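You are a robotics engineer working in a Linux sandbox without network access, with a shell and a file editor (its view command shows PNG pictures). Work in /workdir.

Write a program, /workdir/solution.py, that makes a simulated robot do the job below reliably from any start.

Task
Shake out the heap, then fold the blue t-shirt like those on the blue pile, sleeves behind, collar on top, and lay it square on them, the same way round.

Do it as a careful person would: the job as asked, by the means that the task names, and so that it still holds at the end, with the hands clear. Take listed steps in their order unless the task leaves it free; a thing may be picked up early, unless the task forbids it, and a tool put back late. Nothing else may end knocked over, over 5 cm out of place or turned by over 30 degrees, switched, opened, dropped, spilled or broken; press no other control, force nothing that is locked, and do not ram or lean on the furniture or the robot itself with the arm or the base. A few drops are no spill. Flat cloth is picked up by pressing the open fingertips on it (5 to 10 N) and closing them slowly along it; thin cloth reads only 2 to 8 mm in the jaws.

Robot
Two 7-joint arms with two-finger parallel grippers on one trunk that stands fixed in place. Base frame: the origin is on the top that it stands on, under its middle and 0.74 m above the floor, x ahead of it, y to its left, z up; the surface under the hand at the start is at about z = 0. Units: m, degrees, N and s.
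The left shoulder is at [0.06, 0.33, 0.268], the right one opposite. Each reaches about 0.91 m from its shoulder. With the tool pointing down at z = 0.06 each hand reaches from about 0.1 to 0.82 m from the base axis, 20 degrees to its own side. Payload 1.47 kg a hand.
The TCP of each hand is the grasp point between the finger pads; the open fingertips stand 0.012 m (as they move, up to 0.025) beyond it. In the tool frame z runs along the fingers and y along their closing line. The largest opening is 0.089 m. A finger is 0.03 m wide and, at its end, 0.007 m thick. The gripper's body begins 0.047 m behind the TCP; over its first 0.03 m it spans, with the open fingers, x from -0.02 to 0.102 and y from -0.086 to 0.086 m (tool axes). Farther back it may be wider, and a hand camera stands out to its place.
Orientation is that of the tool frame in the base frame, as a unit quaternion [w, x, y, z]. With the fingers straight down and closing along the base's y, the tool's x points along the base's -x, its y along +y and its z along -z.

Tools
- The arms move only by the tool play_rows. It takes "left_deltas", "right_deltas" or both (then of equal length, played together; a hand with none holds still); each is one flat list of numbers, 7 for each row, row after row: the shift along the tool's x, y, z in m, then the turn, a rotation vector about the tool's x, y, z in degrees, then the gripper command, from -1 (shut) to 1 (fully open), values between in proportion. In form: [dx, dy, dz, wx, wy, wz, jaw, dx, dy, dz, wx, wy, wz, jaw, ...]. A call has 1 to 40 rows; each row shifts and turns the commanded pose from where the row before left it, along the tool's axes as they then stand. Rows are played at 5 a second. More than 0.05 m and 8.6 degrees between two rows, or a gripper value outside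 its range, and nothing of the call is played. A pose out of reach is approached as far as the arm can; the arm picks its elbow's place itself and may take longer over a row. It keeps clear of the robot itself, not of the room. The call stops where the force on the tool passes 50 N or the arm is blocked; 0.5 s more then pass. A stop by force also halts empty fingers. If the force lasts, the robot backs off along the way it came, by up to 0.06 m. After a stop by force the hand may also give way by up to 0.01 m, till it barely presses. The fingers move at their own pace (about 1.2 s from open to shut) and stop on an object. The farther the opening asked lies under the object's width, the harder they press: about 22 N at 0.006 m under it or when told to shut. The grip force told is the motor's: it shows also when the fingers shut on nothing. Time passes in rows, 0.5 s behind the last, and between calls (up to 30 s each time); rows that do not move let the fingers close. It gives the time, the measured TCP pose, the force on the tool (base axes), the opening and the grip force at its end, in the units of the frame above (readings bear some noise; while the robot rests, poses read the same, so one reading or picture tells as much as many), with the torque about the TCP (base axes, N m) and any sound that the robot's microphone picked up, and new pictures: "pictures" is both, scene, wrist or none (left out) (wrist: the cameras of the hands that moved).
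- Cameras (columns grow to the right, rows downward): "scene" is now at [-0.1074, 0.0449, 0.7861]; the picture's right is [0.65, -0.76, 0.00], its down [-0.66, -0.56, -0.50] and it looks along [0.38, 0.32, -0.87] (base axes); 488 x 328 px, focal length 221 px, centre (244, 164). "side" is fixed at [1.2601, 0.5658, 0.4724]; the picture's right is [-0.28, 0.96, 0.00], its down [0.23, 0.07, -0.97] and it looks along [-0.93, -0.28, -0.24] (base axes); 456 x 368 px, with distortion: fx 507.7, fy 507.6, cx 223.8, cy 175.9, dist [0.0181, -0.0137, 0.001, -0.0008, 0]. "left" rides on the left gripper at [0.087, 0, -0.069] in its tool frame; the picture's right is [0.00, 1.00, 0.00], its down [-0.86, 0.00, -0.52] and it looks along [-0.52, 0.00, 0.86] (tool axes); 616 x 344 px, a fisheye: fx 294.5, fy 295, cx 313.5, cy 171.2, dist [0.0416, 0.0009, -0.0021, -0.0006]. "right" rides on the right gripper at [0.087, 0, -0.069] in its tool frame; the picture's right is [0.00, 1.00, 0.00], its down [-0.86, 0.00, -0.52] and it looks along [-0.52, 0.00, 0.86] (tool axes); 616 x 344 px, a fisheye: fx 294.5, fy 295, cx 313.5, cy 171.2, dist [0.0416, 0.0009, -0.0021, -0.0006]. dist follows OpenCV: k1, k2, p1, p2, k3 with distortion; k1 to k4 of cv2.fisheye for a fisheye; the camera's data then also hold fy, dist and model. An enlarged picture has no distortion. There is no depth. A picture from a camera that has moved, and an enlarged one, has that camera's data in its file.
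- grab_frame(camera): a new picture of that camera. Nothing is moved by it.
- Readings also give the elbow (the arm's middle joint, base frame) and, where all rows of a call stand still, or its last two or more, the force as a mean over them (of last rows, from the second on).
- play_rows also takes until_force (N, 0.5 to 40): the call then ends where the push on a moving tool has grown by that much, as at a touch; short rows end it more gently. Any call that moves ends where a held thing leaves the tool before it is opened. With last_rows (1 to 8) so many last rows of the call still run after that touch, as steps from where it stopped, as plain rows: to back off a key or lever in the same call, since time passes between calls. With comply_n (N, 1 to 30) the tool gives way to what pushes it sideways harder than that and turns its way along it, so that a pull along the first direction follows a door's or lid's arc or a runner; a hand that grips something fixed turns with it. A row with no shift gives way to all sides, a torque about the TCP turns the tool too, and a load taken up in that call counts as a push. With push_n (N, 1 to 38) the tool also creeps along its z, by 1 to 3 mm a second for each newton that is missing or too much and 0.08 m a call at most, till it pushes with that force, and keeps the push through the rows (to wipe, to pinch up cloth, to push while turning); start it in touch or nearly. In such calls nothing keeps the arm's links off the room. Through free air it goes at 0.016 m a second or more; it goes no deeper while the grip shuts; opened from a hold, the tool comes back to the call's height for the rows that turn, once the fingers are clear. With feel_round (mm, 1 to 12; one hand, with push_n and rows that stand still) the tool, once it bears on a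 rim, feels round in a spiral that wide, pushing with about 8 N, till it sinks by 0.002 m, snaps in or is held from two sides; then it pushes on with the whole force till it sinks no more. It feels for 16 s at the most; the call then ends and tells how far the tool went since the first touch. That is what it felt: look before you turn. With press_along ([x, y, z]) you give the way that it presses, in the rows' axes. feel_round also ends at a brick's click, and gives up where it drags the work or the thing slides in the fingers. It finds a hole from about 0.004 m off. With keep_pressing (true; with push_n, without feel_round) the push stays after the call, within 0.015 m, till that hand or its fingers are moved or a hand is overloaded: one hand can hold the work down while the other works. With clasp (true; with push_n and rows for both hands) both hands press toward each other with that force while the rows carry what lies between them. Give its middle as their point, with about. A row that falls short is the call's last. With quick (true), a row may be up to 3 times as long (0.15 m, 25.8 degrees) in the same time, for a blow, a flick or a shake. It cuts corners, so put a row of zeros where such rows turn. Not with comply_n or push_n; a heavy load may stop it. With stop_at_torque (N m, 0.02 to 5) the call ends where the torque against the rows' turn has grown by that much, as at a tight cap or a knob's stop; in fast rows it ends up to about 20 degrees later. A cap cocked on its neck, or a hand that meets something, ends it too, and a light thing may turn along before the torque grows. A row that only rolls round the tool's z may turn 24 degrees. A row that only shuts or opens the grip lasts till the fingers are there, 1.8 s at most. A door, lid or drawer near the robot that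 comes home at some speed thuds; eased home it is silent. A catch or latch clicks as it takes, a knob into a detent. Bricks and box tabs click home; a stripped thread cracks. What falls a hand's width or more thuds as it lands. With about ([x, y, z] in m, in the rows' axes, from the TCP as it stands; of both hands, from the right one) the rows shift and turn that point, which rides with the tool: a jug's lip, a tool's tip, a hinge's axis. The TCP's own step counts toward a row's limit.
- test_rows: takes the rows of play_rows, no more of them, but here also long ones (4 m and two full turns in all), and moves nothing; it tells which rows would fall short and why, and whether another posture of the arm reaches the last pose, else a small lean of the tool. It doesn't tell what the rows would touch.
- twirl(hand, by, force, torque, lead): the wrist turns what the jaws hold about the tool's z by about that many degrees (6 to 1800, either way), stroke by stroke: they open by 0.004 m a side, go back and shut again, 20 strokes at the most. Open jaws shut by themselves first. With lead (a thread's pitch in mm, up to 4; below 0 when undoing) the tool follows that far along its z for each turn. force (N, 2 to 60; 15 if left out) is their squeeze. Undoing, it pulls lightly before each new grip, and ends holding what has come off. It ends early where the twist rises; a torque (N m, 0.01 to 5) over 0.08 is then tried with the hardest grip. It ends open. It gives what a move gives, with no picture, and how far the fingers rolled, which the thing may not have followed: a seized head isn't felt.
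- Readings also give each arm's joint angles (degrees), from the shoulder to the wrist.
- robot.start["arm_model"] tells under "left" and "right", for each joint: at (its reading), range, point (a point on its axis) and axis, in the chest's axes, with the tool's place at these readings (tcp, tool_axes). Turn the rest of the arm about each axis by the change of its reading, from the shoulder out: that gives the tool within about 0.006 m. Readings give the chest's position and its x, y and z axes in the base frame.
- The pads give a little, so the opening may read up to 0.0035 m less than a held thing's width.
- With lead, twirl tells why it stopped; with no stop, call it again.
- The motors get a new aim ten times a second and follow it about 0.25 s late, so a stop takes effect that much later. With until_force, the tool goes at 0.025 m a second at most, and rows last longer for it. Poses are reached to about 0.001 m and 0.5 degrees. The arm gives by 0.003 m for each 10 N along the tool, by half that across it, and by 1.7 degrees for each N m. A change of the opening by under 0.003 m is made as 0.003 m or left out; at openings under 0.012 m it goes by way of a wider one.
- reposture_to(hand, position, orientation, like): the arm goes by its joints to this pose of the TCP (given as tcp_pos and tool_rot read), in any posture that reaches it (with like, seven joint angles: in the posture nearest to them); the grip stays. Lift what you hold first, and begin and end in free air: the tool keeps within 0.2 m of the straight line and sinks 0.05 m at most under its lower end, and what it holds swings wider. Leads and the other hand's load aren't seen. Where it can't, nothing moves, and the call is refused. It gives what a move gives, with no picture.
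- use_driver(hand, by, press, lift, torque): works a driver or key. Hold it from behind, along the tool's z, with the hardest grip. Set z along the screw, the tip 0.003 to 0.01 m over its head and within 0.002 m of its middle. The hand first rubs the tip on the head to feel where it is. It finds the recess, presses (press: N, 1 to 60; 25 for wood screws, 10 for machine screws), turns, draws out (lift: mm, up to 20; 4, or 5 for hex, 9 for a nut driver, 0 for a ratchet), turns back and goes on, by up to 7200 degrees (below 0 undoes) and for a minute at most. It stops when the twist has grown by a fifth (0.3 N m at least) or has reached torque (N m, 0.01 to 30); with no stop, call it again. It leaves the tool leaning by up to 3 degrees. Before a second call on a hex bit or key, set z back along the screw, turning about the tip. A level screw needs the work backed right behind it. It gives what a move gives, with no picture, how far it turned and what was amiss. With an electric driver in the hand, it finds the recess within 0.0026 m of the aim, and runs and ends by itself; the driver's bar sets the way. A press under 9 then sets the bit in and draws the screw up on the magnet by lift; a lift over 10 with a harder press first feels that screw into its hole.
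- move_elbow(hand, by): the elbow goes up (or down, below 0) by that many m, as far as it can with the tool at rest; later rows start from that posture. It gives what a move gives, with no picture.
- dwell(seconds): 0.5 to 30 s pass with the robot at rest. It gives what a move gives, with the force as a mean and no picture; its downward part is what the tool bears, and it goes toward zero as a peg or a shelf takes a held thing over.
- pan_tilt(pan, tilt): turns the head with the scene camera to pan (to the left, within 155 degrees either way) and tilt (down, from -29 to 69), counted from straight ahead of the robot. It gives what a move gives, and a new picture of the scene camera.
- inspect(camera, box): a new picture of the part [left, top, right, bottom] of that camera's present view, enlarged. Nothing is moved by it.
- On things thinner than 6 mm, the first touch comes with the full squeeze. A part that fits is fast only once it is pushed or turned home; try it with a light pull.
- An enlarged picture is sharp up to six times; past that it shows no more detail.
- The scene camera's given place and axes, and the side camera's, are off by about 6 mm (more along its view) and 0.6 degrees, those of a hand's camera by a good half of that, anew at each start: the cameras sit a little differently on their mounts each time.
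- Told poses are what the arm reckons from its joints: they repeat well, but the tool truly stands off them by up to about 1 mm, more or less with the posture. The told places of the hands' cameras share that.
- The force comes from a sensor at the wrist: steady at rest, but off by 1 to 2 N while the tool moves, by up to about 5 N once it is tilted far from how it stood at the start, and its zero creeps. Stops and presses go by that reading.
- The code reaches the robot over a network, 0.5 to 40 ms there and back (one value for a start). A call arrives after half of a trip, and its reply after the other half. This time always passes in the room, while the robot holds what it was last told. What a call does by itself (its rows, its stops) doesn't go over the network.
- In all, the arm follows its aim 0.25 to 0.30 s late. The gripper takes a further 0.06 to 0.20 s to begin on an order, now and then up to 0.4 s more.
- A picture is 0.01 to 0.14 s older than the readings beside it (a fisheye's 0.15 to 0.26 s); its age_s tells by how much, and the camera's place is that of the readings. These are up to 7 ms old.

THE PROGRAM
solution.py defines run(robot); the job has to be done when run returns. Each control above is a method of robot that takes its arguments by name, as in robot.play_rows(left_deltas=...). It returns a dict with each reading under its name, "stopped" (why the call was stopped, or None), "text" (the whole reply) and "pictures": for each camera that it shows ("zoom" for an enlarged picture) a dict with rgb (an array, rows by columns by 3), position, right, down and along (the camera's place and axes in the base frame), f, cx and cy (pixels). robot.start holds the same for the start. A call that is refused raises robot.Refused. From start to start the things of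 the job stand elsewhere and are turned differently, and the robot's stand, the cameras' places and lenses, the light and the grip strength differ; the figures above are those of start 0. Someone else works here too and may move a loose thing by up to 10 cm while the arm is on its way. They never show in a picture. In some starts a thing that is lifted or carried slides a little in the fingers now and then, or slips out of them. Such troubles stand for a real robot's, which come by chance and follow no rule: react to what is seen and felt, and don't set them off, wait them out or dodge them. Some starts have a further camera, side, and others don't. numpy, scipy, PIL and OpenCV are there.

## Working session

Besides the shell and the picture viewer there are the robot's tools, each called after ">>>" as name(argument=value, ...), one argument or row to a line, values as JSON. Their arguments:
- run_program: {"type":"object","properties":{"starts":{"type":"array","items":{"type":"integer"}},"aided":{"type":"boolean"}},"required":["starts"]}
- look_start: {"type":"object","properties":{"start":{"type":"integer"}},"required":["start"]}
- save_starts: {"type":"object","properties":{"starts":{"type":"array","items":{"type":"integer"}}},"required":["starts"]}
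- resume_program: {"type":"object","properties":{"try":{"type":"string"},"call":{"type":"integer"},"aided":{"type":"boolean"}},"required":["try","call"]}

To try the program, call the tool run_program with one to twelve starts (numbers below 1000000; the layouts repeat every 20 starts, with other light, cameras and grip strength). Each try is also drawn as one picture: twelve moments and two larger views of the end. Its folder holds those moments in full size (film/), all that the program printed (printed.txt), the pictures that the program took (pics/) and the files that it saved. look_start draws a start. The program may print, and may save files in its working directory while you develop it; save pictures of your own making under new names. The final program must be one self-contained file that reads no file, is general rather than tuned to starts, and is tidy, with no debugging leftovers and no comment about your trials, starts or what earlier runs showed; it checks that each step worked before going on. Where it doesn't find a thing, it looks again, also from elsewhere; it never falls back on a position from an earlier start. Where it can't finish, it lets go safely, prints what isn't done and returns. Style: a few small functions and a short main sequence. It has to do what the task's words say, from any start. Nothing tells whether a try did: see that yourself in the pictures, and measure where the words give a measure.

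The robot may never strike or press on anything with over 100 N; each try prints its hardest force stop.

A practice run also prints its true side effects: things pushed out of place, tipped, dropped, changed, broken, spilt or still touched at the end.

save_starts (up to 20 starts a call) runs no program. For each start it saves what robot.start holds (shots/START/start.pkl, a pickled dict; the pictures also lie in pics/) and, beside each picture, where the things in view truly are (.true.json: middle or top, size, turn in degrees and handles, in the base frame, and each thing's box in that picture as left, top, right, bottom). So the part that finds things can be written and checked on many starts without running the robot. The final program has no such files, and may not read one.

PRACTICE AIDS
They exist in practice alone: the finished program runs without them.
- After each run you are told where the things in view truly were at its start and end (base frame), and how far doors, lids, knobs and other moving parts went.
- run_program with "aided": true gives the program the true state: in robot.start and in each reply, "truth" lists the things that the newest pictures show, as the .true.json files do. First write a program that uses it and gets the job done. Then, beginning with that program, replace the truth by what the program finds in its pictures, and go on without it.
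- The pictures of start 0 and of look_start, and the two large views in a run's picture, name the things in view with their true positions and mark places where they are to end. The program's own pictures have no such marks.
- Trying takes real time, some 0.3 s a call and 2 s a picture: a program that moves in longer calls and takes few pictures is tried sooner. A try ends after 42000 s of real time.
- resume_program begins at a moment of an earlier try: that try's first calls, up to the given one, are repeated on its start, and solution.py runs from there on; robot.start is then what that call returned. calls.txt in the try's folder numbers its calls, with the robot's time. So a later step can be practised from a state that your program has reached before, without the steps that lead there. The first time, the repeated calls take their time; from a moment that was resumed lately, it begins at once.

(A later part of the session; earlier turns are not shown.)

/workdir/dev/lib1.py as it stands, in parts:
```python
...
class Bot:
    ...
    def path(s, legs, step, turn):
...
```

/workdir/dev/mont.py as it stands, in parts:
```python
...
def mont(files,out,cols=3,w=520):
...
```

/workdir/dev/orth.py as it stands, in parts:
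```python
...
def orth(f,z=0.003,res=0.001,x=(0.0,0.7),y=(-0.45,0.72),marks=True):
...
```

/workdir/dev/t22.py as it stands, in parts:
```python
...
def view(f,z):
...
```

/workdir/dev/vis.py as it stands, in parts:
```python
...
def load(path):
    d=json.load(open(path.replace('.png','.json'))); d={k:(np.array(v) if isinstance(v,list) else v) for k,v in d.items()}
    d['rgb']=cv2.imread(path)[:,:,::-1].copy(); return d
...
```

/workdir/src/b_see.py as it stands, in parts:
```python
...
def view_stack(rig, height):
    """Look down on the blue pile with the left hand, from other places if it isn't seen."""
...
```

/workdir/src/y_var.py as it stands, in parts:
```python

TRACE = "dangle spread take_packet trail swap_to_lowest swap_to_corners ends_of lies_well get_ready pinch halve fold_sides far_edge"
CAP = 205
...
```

```bash
cd /workdir; python dev/story.py runs/023_* 2>&1 | sed 's/flipped([^)]*)/f/g; s/short(\(carry\|pinch\) right 0.0[0-2].)//g' | cut -c1-330; python dev/hmap.py 3 620 $(ls runs/023_start10[1-4]/*scan.pkl | awk 'NR%2')
```

```text
100 V0 DR.79 <7:H002 T203 .67> lowR <9:H002 T300 .44> lowL <11:T201 T300 .64> [d.50 n0] corners <14:H101 H002 .41> [d.65 n0] HALVE@150 more0.082 yaw-6.4 f f f f STOP(pinch stopped in) MISS(pinch:row 1 (left hand):@175) X3/13 FOLD_S@175 ABORT _ 175 wall 5007.1
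101 V0 DR.80 <7:H002 T202 .70> lowR <9:H002 T301 .45> lowL <11:T200 T301 .64> [d.51 n0] corners <14:H101 H002 .41> [d.65 n0] HALVE@164 more0.074 yaw0.00 f f f FOLD_S@197 TAKE_P@209 LIES_W@258[0.015,0.014] CHECK True ABORT _ 258 wall 6342.7
102 V1  DR.28 DL.64 <9:T200 H000 .67> lowR <11:T201 T300 .63> [d.47 n2] corners <16:H101 H002 .40> [d.66 n0] HALVE@144 more0.044 yaw0.00 FOLD_S@179 TAKE_P@193 LIES_W@246[0.022,0.055] CHECK False ABORT _ 246 wall 6377.9
103 V1 DR.36 DL.79 <9:T300 H101 .73> lowL <11:T201 H101 .46> lowR <13:T201 T300 .61> [d.50 n0] corners <16:H101 H001 .42> [d.65 n0] HALVE@177 more0.071 yaw-3.8 f f FOLD_S@206 TAKE_P@217 LIES_W@269[0.009,0.024] CHECK True ABORT _ 269 wall 6556.0
104 V1  DR.30 DL.69 <9:T200 H002 .69> lowR <11:T200 T301 .61> [d.46 n2] corners <16:H101 H001 .41> [d.66 n0] HALVE@145 more0.050 yaw-0.3 f f f f FOLD_S@178 TAKE_P@190 LIES_W@240[0.009,0.012] CHECK True ABORT _ 240 wall 6217.7
105 V0 DR.43 DL.83 <9:T301 H104 .67> lowL <11:T201 H104 .37> lowR <13:T201 T300 .64> [d.50 n0] corners <16:H101 H002 .42> [d.65 n0] HALVE@166 more0.074 yaw-3.0 FOLD_S@194 TAKE_P@205 LIES_W@257[-0.002,0.012] CHECK True ABORT _ 257 wall 6457.9
106 V1  DR.29 DL.63 <9:H101 T314 .64> lowR <11:H101 H001 .40> [d.57 n2] corners <16:T228 T302 .40> [d.64 n0] corners <19:H100 H001 .36> [d.65 n0] corners <22:T213 T302 .43> [d.59 n0] corners <25:H101 H001 .41> [d.68 n0] HALVE@243 more-0.003 yaw-2.2 f FOLD_S@284 TAKE_P@296 LIES_W@347[0.014,0.011] CHECK True ABORT _ 347 wall 7253.
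107 V0 DR.48 DL.57 DR.61 <11:H002 T223 .67> lowR <13:H002 H100 .34> lowR <15:H002 T226 .68> lowR <17:H002 T201 .71> ABORT _ 172 wall 5712.4
108 V1  DR.28 DL.72 <9:T200 H002 .71> lowR <11:T200 T300 .65> [d.47 n2] corners <16:H101 H002 .41> [d.65 n0] HALVE@148 more0.068 yaw-4.5 f f FOLD_S@176 TAKE_P@187 LIES_W@239[0.017,0.007] CHECK True ABORT _ 239 wall 6344.8
109 V0 DR.41 DL.75 <9:T301 H101 .54> lowL <11:H002 H101 .27> lowL <13:T311 H101 .45> f f lowL <15:H004 H101 .36> lowR <17:H003 T302 .45> ABORT _ 167 wall 6160.7
110 V0 DR.80 <7:H002 T202 .71> lowR <9:H002 T300 .45> lowL <11:T201 T300 .63> [d.50 n0] corners <14:H101 H002 .42> [d.68 n0] HALVE@159 more-0.005 yaw-2.6 f f f f f f f FOLD_S@196 TAKE_P@207 LIES_W@258[-0.005,0.021] CHECK True ABORT _ 258 wall 6336.6
115 V0  DR.32 DL.74 <9:T200 H002 .70> lowR <11:T200 T300 .63> [d.46 n2] corners <16:H102 H002 .41> [d.65 n0] HALVE@149 more0.077 yaw-5.3 FOLD_S@176 TAKE_P@187 LIES_W@236[0.015,0.014] CHECK True ABORT _ 236 wall 6332.6
023_101/026 med65 p5 47 p95 80 p99 86 top91
023_101/028 med64 p5 46 p95 79 p99 82 top88
023_101/030 med65 p5 49 p95 79 p99 80 top84
023_102/028 med71 p5 44 p95 86 p99 94 top88
023_102/030 med71 p5 44 p95 86 p99 94 top86
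023_102/032 med68 p5 44 p95 79 p99 92 top80
023_103/028 med68 p5 49 p95 86 p99 88 top89
023_103/030 med67 p5 47 p95 85 p99 86 top89
023_103/032 med67 p5 50 p95 82 p99 89 top90
023_104/028 med67 p5 47 p95 82 p99 95 top105
023_104/030 med64 p5 49 p95 82 p99 91 top105
023_104/032 med62 p5 47 p95 77 p99 85 top98
```

View /workdir/v/m.png

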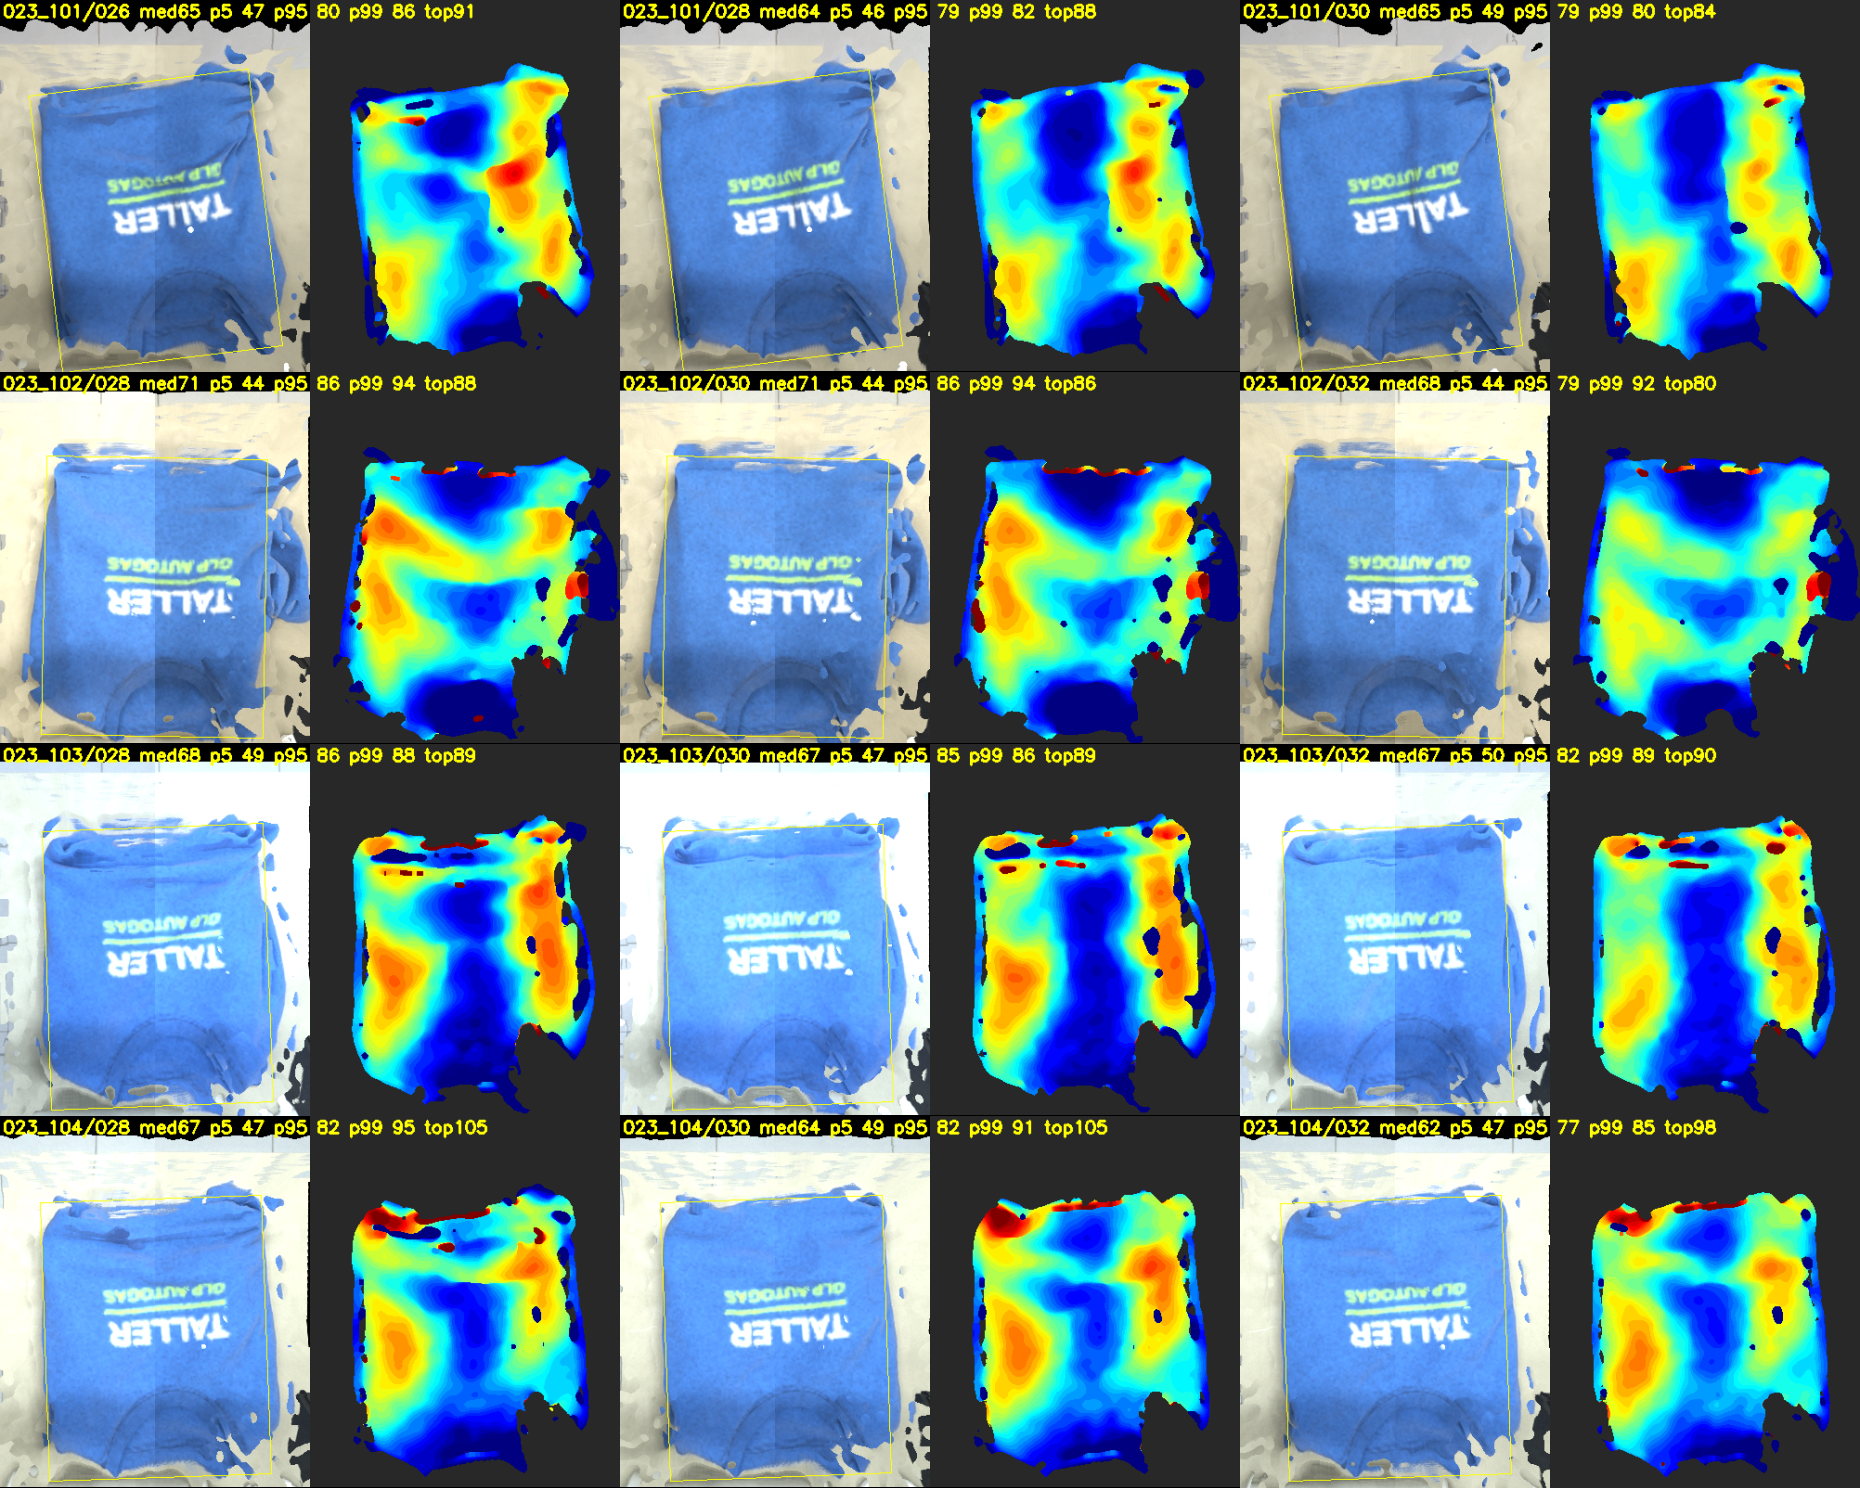

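```bash
cd /workdir; python dev/hmap.py 3 620 $(ls runs/023_start1{05,06,08,10,15}/*scan.pkl | awk 'NR%2') | awk '{printf "%s %s %s %s | ", $1,$2,$6,$9; if (NR%3==0) print ""}'; python - <<'E'
import sys,glob; sys.path.insert(0,'/workdir/dev'); from t22 import *
mont([view(sorted(glob.glob(f'/workdir/runs/023_start{s}/s*view_stack.pkl'))[-1],0.06) for s in (101,102,103,104,105,106,108,110,115)],'/workdir/v/m.png',5,360)
E
grep -h "^take_packet\|TUG" runs/023_start1{01,02,03,04,05,06,08,10,15}/log.txt | cut -c1-90 | paste - -
```

```text
023_105/028 med62 77 top89 | 023_105/030 med62 73 top87 | 023_105/032 med62 73 top86 | 
023_106/037 med70 86 top94 | 023_106/039 med65 85 top94 | 023_106/041 med64 79 top86 | 
023_108/028 med64 79 top89 | 023_108/030 med59 74 top87 | 023_108/032 med55 67 top82 | 
023_110/026 med77 95 top101 | 023_110/028 med73 92 top101 | 023_110/030 med70 86 top86 | 
023_115/028 med71 83 top83 | 023_115/030 med73 85 top82 | 023_115/032 med68 79 top81 | 
take_packet t=209.4 w=0.008,0.0084 ->(0.357,(0.100,-0.104)) packet=(0.357,0.006)	TUG (0.100,-0.100,0.300)
take_packet t=193.4 w=0.006,0.0047 ->(0.364,(0.115,-0.116)) packet=(0.364,0.007)	TUG (-0.100,0.100,0.100)
take_packet t=217.2 w=0.0088,0.0077 ->(0.365,(0.110,-0.112)) packet=(0.365,-0.005)	TUG (-0.700,0.200,0.500)
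take_packet t=190.1 w=0.0067,0.0071 ->(0.366,(0.113,-0.114)) packet=(0.366,0.016)	TUG (0.200,-0.200,0.000)
take_packet t=205.7 w=0.008,0.0088 ->(0.355,(0.094,-0.094)) packet=(0.355,-0.011)	TUG (0.200,-0.200,2.600)
take_packet t=296.0 w=0.0087,0.0087 ->(0.353,(0.108,-0.107)) packet=(0.353,-0.005)	TUG (-0.500,-0.300,0.700)
take_packet t=187.7 w=0.0077,0.0088 ->(0.363,(0.108,-0.108)) packet=(0.363,-0.012)	TUG (-0.300,0.000,0.600)
take_packet t=207.8 w=0.0079,0.0048 ->(0.347,(0.107,-0.106)) packet=(0.347,-0.018)	TUG (0.100,-0.200,-0.100)
take_packet t=187.9 w=0.0042,0.008 ->(0.353,(0.101,-0.102)) packet=(0.353,-0.021)	TUG (0.200,0.200,0.100)
```

View /workdir/v/m.png

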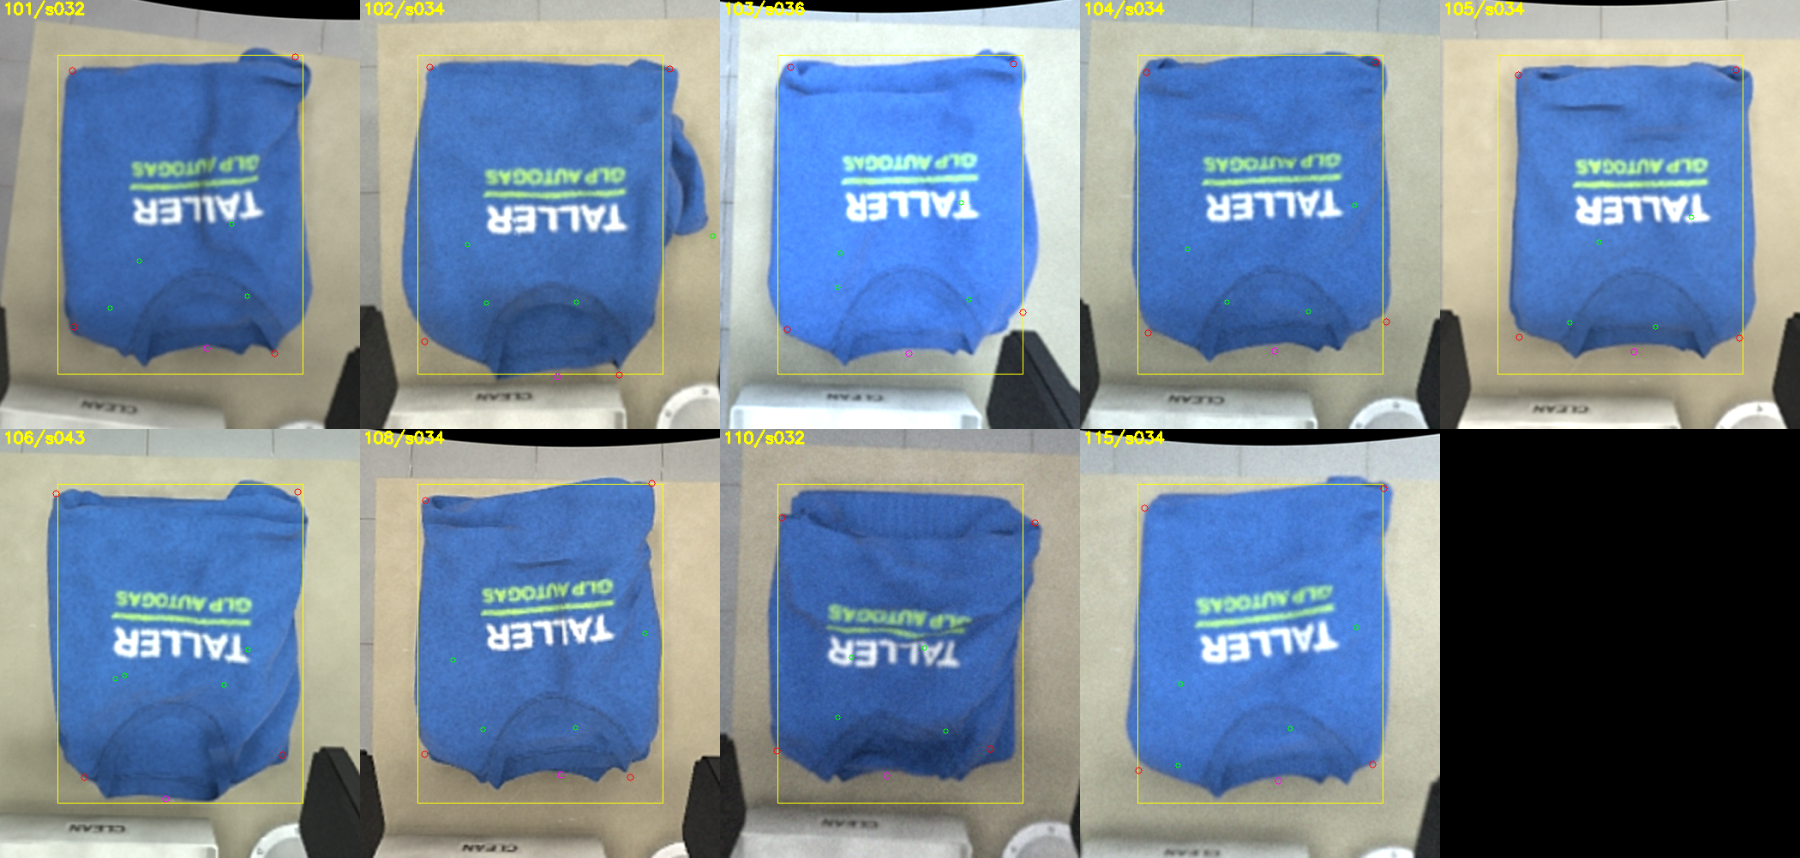

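```bash
cd /workdir; cat > dev/t26.py <<'E'
import sys,glob; sys.path.insert(0,'/workdir/dev'); from orth import *; import sheet
ims=[]
def fit(im,w=300,h=250):
    k=min(w/im.shape[1],h/im.shape[0]); im=cv2.resize(im,None,fx=k,fy=k,interpolation=cv2.INTER_AREA); o=np.zeros((h,w,3),np.uint8); o[:im.shape[0],:im.shape[1]]=im; return np.clip(o*1.25,0,255).astype(np.uint8)
for r in sys.argv[1:]:
    fs=sorted(glob.glob(r+'/s*.pkl')); row=[]
    a=[f for f in fs if 'fold_sides' in f][-1]; later=fs[fs.index(a):]
    row.append(fit(orth(a,x=(0.14,0.64),y=(-0.34,0.34),marks=False),340))
    finds=[f for f in later if 'find' in f]; row.append(fit(orth(finds[-1],x=(0.14,0.64),y=(-0.22,0.22),marks=False),220))
    for f in [f for f in later if 'packet' in f]:
        p=pickle.load(open(f,'rb'))['pic']['rgb'][:,:,::-1]
        row.append(fit(p,330))
    row=row[:6]; im=np.hstack(row); o=np.zeros((250,1880,3),np.uint8); o[:,:im.shape[1]]=im; ims.append(o)
cv2.imwrite('/workdir/v/m.png',np.vstack(ims))
E
python dev/t26.py runs/023_start1{01,02,03,05,06,10}
```

```text
(no output)
```

View /workdir/v/m.png

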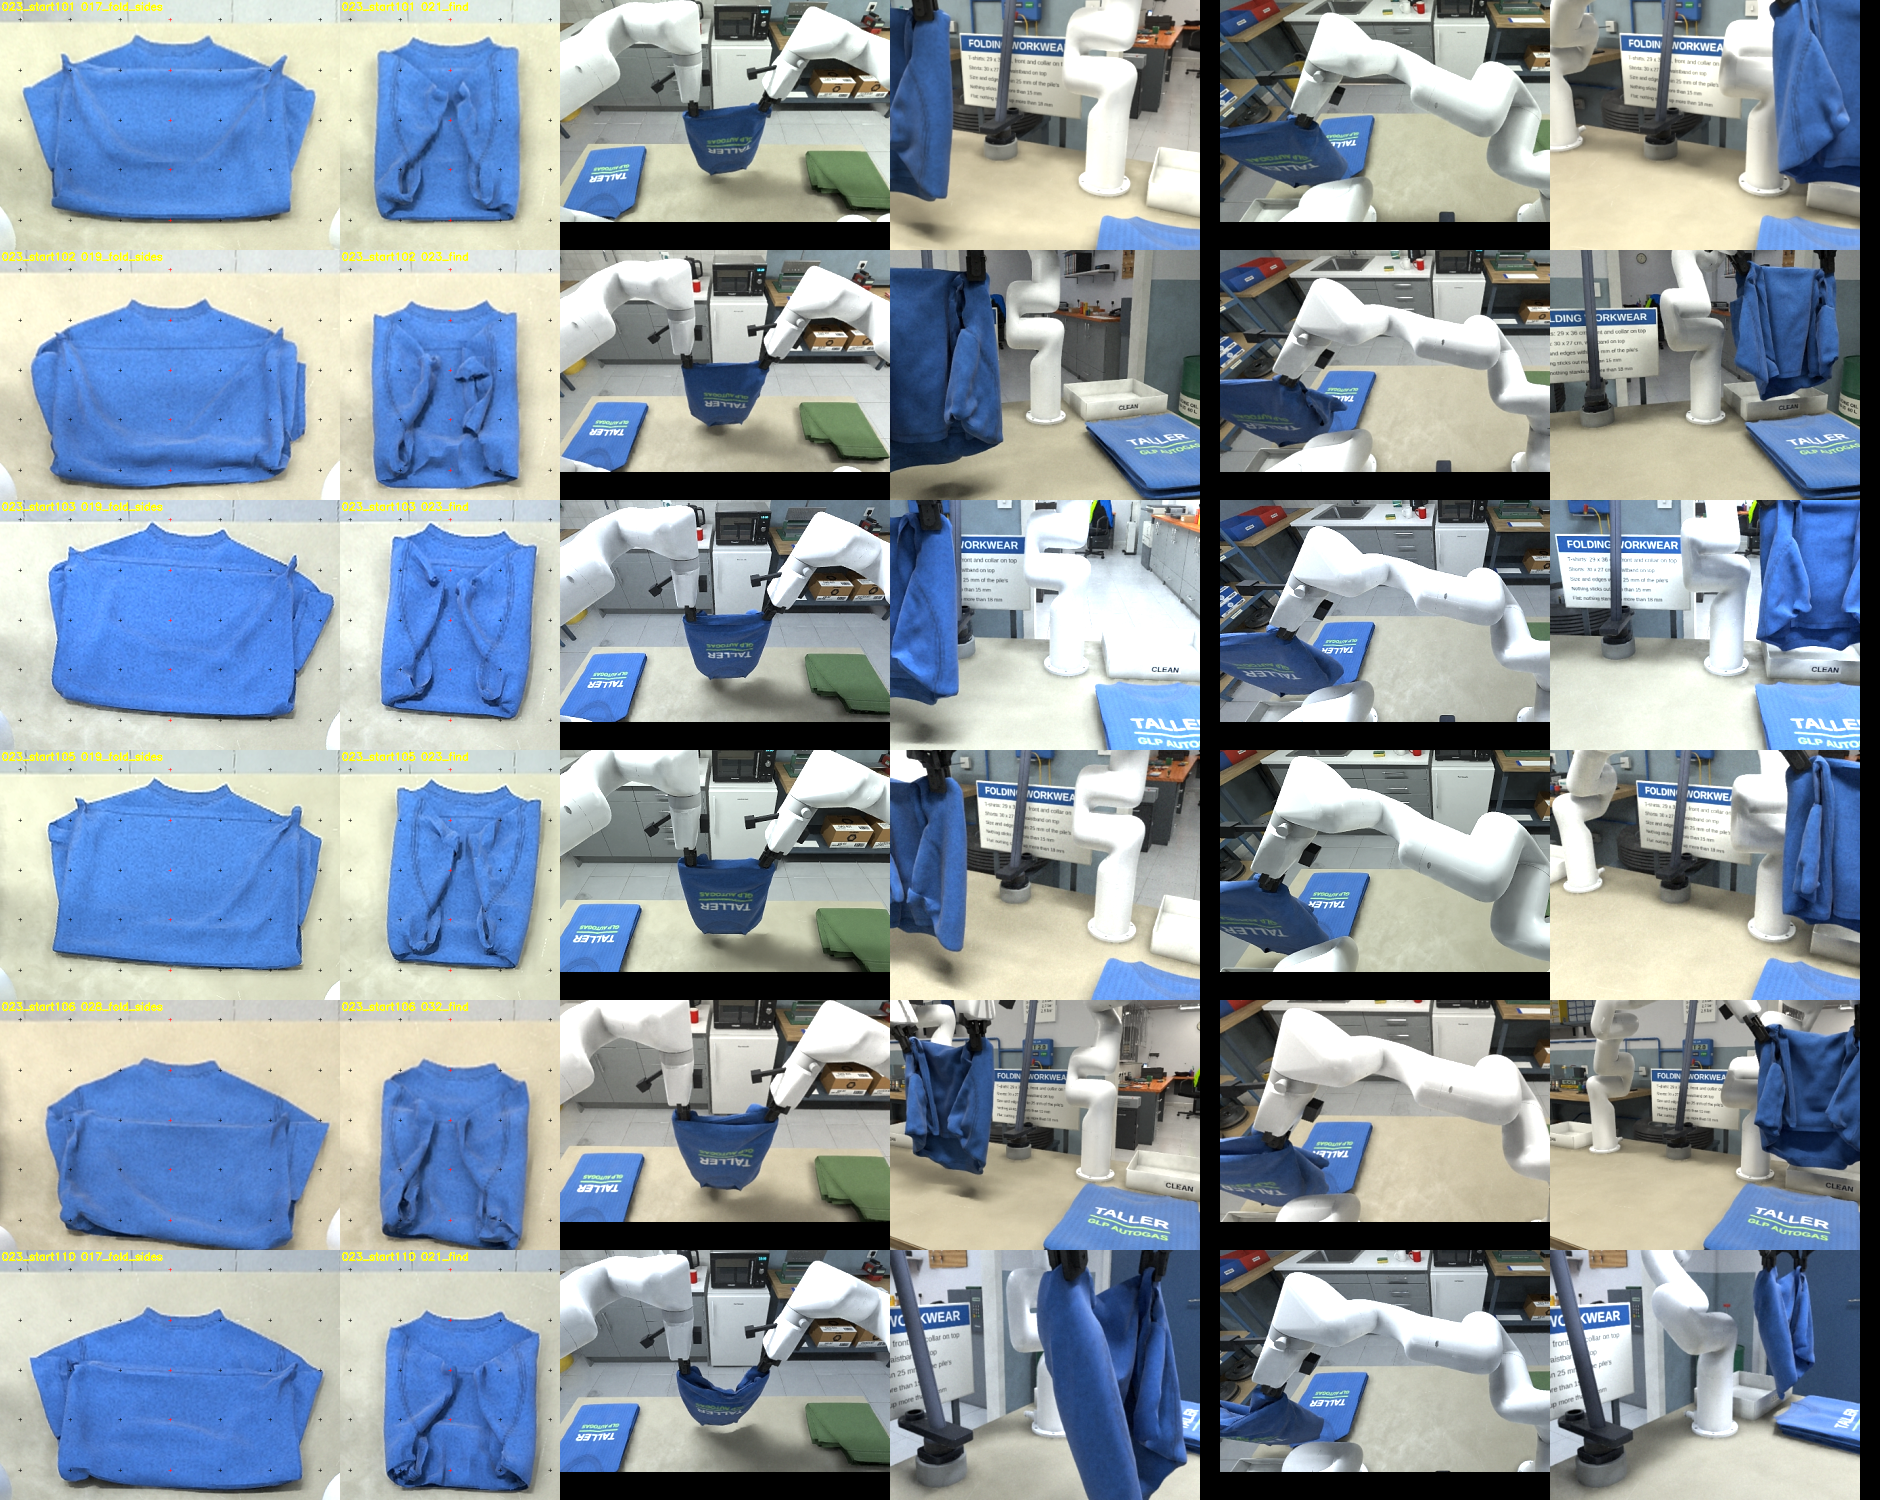

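```bash
cd /workdir && cat src/a_rig.py
```

```text
"""Shake out the blue t-shirt, fold it like those on the blue pile and lay it on them.

The shirt is unfolded by taking its lowest tips again and again until it hangs by its hem.
It is laid face down with the hem folded up, its sides are folded in, and the packet is
lifted by its fold and turned face up on to the pile.
"""
from collections import namedtuple

import cv2
import numpy as np
from scipy import ndimage
from scipy.optimize import least_squares
from scipy.spatial.transform import Rotation

HANDS = ("left", "right")
SIDE = {"left": 1, "right": -1}
OTHER = {"left": "right", "right": "left"}
SHOULDER = {hand: np.array([0.06, 0.33 * SIDE[hand], 0.268]) for hand in HANDS}
FINGER = 0.0245  # from the TCP to the fingertips
OPENING = 0.089
PILE_HEIGHT = 0.035


class Miss(Exception):
    """A step did not work."""


# ---------------------------------------------------------------- moving

# Where the fingertips go, how the tool stands, how wide the jaws are; None keeps a part as it is.
Pose = namedtuple("Pose", "tip rot width", defaults=(None, None, None))


def heading(degrees):
    return np.array([np.cos(np.radians(degrees)), np.sin(np.radians(degrees))])


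def bearing(vector):
    return np.degrees(np.arctan2(vector[1], vector[0]))


def tool(yaw, lean=(0, 0)):
    """Fingers down with the camera toward yaw, then leant to point by so many degrees along x and y."""
    upright = Rotation.from_euler("ZX", [yaw, 180], degrees=True)
    return Rotation.from_rotvec([lean[1], -lean[0], 0], degrees=True) * upright


def overreach(hand, tip, rot):
    """The vector by which this pose puts the wrist outside the arm's reach."""
    along = rot.apply([0, 0, 1])
    wrist = tip - 0.271 * along - SHOULDER[hand]
    span = np.hypot(wrist @ along, np.linalg.norm(np.cross(wrist, along)) - 0.076)
    return (span - np.clip(span, 0.165, 0.632)) * wrist / np.linalg.norm(wrist)


def reaching(hand, tip, rot, width=None):
    """The pose asked, leant to or from the shoulder as far as the arm needs to reach it."""
    tip, leans = np.array(tip, float), []
    hinge = np.append(heading(bearing(tip - SHOULDER[hand]) - 90), 0)
    for lean in sorted(range(-44, 81, 2), key=abs):
        leant = Rotation.from_rotvec(lean * hinge, degrees=True) * rot
        leans.append((np.linalg.norm(overreach(hand, tip, leant)), leant))
        if leans[-1][0] == 0:
            break
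    return Pose(tip, min(leans, key=lambda each: each[0])[1], width)


def pose(hand, tip, yaw, lean=(0, 0), width=None):
    return reaching(hand, tip, tool(yaw, lean), width)


def aloft(hand, x, y, z):
    """A pose for carrying cloth: turned inward, and the more level the higher it is."""
    yaw = -45 * SIDE[hand]
    way = np.interp(x, [0.26, 0.38], [-75, -45]) * SIDE[hand]
    return pose(hand, [x, y, z], yaw, np.interp(z, [0.3, 0.8], [0, 75]) * heading(way))


def abreast(x, span, z):
    return {hand: aloft(hand, x, SIDE[hand] * span / 2, z) for hand in HANDS}


class Rig:
    """The robot with its newest readings."""

    def __init__(self, robot):
        self.robot = robot
        self.now = dict(robot.start)
        self.asked = {hand: self.width(hand) if self.width(hand) > 0.025 else 0.0 for hand in HANDS}
        self.camera_error = np.zeros(6)
        self.table_box = self.table_edge = self.pile = None
        self.laid_on_pile = False

    def call(self, name, **arguments):
        try:
            reply = getattr(self.robot, name)(**arguments)
        except self.robot.Refused as refusal:
            raise Miss(f"{name} was refused: {refusal}") from refusal
        self.now.update(reply)
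        return reply

    def rot(self, hand):
        return Rotation.from_quat(np.roll(self.now[hand + "_tool_rot"], -1))

    def tip(self, hand):
        return self.now[hand + "_tcp_pos"] + self.rot(hand).apply([0, 0, FINGER])

    def width(self, hand):
        return self.now[hand + "_grip_width"]

    def holds(self, hand):
        return self.asked[hand] == 0 and self.now[hand + "_grasp_force"] > 3 and self.width(hand) > 0.001

    def span(self):
        return np.linalg.norm(self.tip("left") - self.tip("right"))

    def track(self, legs, step, turn):
        """The poses row by row. A leg maps hands to poses and may ask for more "rows"."""
        hands = [hand for hand in HANDS if any(hand in leg for leg in legs)]
        tracks = {hand: [Pose(self.tip(hand), self.rot(hand), self.asked[hand])] for hand in hands}
        for leg in legs:
            changes, rows = {}, leg.get("rows", 1)
            for hand in hands:
                start = tracks[hand][-1]
                goal = Pose(*(old if new is None else new for old, new in zip(start, leg.get(hand, start))))
                shift, spin = goal.tip - start.tip, (start.rot.inv() * goal.rot).as_rotvec(degrees=True)
                changes[hand] = (start, shift, spin, goal.width)
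                rows = max(rows, int(np.ceil(max(np.linalg.norm(shift) / step, np.linalg.norm(spin) / turn))))
            for hand, (start, shift, spin, width) in changes.items():
                for part in np.arange(1, rows + 1) / rows:
                    tip, rot = start.tip + part * shift, start.rot * Rotation.from_rotvec(part * spin, degrees=True)
                    tracks[hand].append(Pose(tip - overreach(hand, tip, rot), rot, width))
        return {hand: poses[1:] for hand, poses in tracks.items()}

    def deltas(self, hand, poses):
        tcp, rot, flat = np.array(self.now[hand + "_tcp_pos"]), self.rot(hand), []
        for goal in poses:
            goal_tcp = goal.tip - goal.rot.apply([0, 0, FINGER])
            flat += [*rot.inv().apply(goal_tcp - tcp), *(rot.inv() * goal.rot).as_rotvec(degrees=True),
                     min(2 * goal.width / OPENING - 1, 1)]
            tcp, rot = goal_tcp, goal.rot
        return [round(float(value), 6) for value in flat]

    def move(self, *legs, step=0.08, turn=18, **options):
        """Play the legs; any stop but a touch that was asked for is a miss."""
        if step > 0.045:
            options["quick"] = True
        tracks = self.track(legs, step, turn if step > 0.045 else 8)
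        for first in range(0, len(next(iter(tracks.values()))), 40):
            part = {hand: poses[first:first + 40] for hand, poses in tracks.items()}
            reply = self.call("play_rows", **{hand + "_deltas": self.deltas(hand, poses) for hand, poses in part.items()}, **options)
            self.asked.update({hand: poses[-1].width for hand, poses in part.items()})
            if reply["stopped"]:
                if "until_force" in options and "as much as was asked" in reply["stopped"]:
                    return
                raise Miss(reply["stopped"])
            if max(np.linalg.norm(poses[-1].tip - self.tip(hand)) for hand, poses in part.items()) > 0.04:
                raise Miss("an arm falls short of its way")

    def picture(self, camera="scene", box=None):
        reply = self.call("inspect", camera=camera, box=box) if box else self.call("grab_frame", camera=camera)
        picture = next(iter(reply["pictures"].values()))
        return corrected(picture, self.camera_error) if camera == "scene" else picture


def shifted(rig, hands, shift):
    return {hand: reaching(hand, rig.tip(hand) + shift, rig.rot(hand)) for hand in hands}


def jaws(hands, width):
    return {hand: Pose(width=width) for hand in hands}


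def pause(rows):
    return {"rows": rows}


def bowed(rig, goals):
    """Two legs to the goals that bow round each hand's own shoulder."""
    halfway = {}
    for hand, goal in goals.items():
        ends = np.array([rig.tip(hand), goal.tip]) - SHOULDER[hand]
        middle = ends.mean(0)
        middle[:2] *= np.linalg.norm(ends[:, :2], axis=1).mean() / np.linalg.norm(middle[:2])
        spin = (rig.rot(hand).inv() * goal.rot).as_rotvec()
        halfway[hand] = reaching(hand, SHOULDER[hand] + middle, rig.rot(hand) * Rotation.from_rotvec(spin / 2), goal.width)
    return halfway, goals


def parked(hand):
    return pose(hand, [0.41, 0.46 * SIDE[hand], 0.31], -20 * SIDE[hand])


def park(rig, hands=HANDS):
    rig.move(*bowed(rig, {hand: parked(hand) for hand in hands}), step=0.1)
    rest_posture(rig, hands)


def rest_posture(rig, hands=HANDS):
    """See to it that these hands are parked with their elbows up."""
    for hand in hands:
        goal = parked(hand)
        if np.linalg.norm(rig.tip(hand) - goal.tip) > 0.02 or abs(rig.now[hand + "_joint angles"][2]) > 25:
            rig.call("reposture_to", hand=hand, position=(goal.tip + [0, 0, FINGER]).tolist(),
                     orientation=np.roll(goal.rot.as_quat(), 1).tolist(), like=[-20, -19, 0, 120, 0, 80, -40])


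def confirm(fact, otherwise):
    if not fact:
        raise Miss(otherwise)


def carry(rig, hands, *legs, **options):
    """Move, and make sure that these hands still hold the cloth."""
    rig.move(*legs, **options)
    confirm(all(rig.holds(hand) for hand in hands), "the shirt slipped out of the fingers")


def shake(rig, hands, strokes):
    down, up = shifted(rig, hands, [0, 0, -0.12]), shifted(rig, hands, [0, 0, 0])
    carry(rig, hands, *[down, pause(1), up, pause(1)] * strokes, pause(2), step=0.14)


def pinch(rig, grips):
    """Press the open fingertips on the cloth at these poses and close them along it; feel for cloth that lies high."""
    def above(height):
        return {hand: grip._replace(tip=grip.tip + [0, 0, height + abs(grip.rot.as_matrix()[2, :2]) @ [0.013, 0.4 * grip.width]])
                for hand, grip in grips.items()}
    rig.move(*bowed(rig, above(0.10)), above(0.04) | pause(2), above(0.012), above(0) | pause(2), step=0.09)
    try:
        if any(grip.tip[2] > 0 for grip in grips.values()):
            rig.move(pause(3), jaws(grips, 0) | pause(2), step=0.04, push_n=8)
        else:
            rig.move(jaws(grips, 0), step=0.04)
    except Miss as stop:
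        confirm("left the tool" in str(stop), str(stop))
        rig.move(jaws(grips, 0), step=0.04)
    return all(rig.holds(hand) for hand in grips)


def let_go(rig, hands, width=0.06):
    """Open, draw the fingers out of the cloth and rise."""
    rig.move(jaws(hands, width), step=0.04)
    drawn = {hand: reaching(hand, rig.tip(hand) - rig.rot(hand).apply([0, 0, 0.04]), rig.rot(hand)) for hand in hands}
    risen = {hand: reaching(hand, goal.tip + [0, 0, 0.08], goal.rot) for hand, goal in drawn.items()}
    rig.move(drawn | pause(2), risen)


def clear(rig):
    """Open and park the hands, wherever they are."""
    astray = [hand for hand in HANDS if np.linalg.norm(rig.tip(hand) - parked(hand).tip) > 0.02]
    if astray:
        let_go(rig, astray)
        rest_posture(rig, astray)


def take(rig, find):
    """Pinch the cloth where find() says; after a miss, let go and look again."""
    for attempt in range(3):
        grips = find(attempt)
        if pinch(rig, grips):
            return grips
        let_go(rig, grips)
        park(rig, grips)
    raise Miss("the fingers close on nothing")
```

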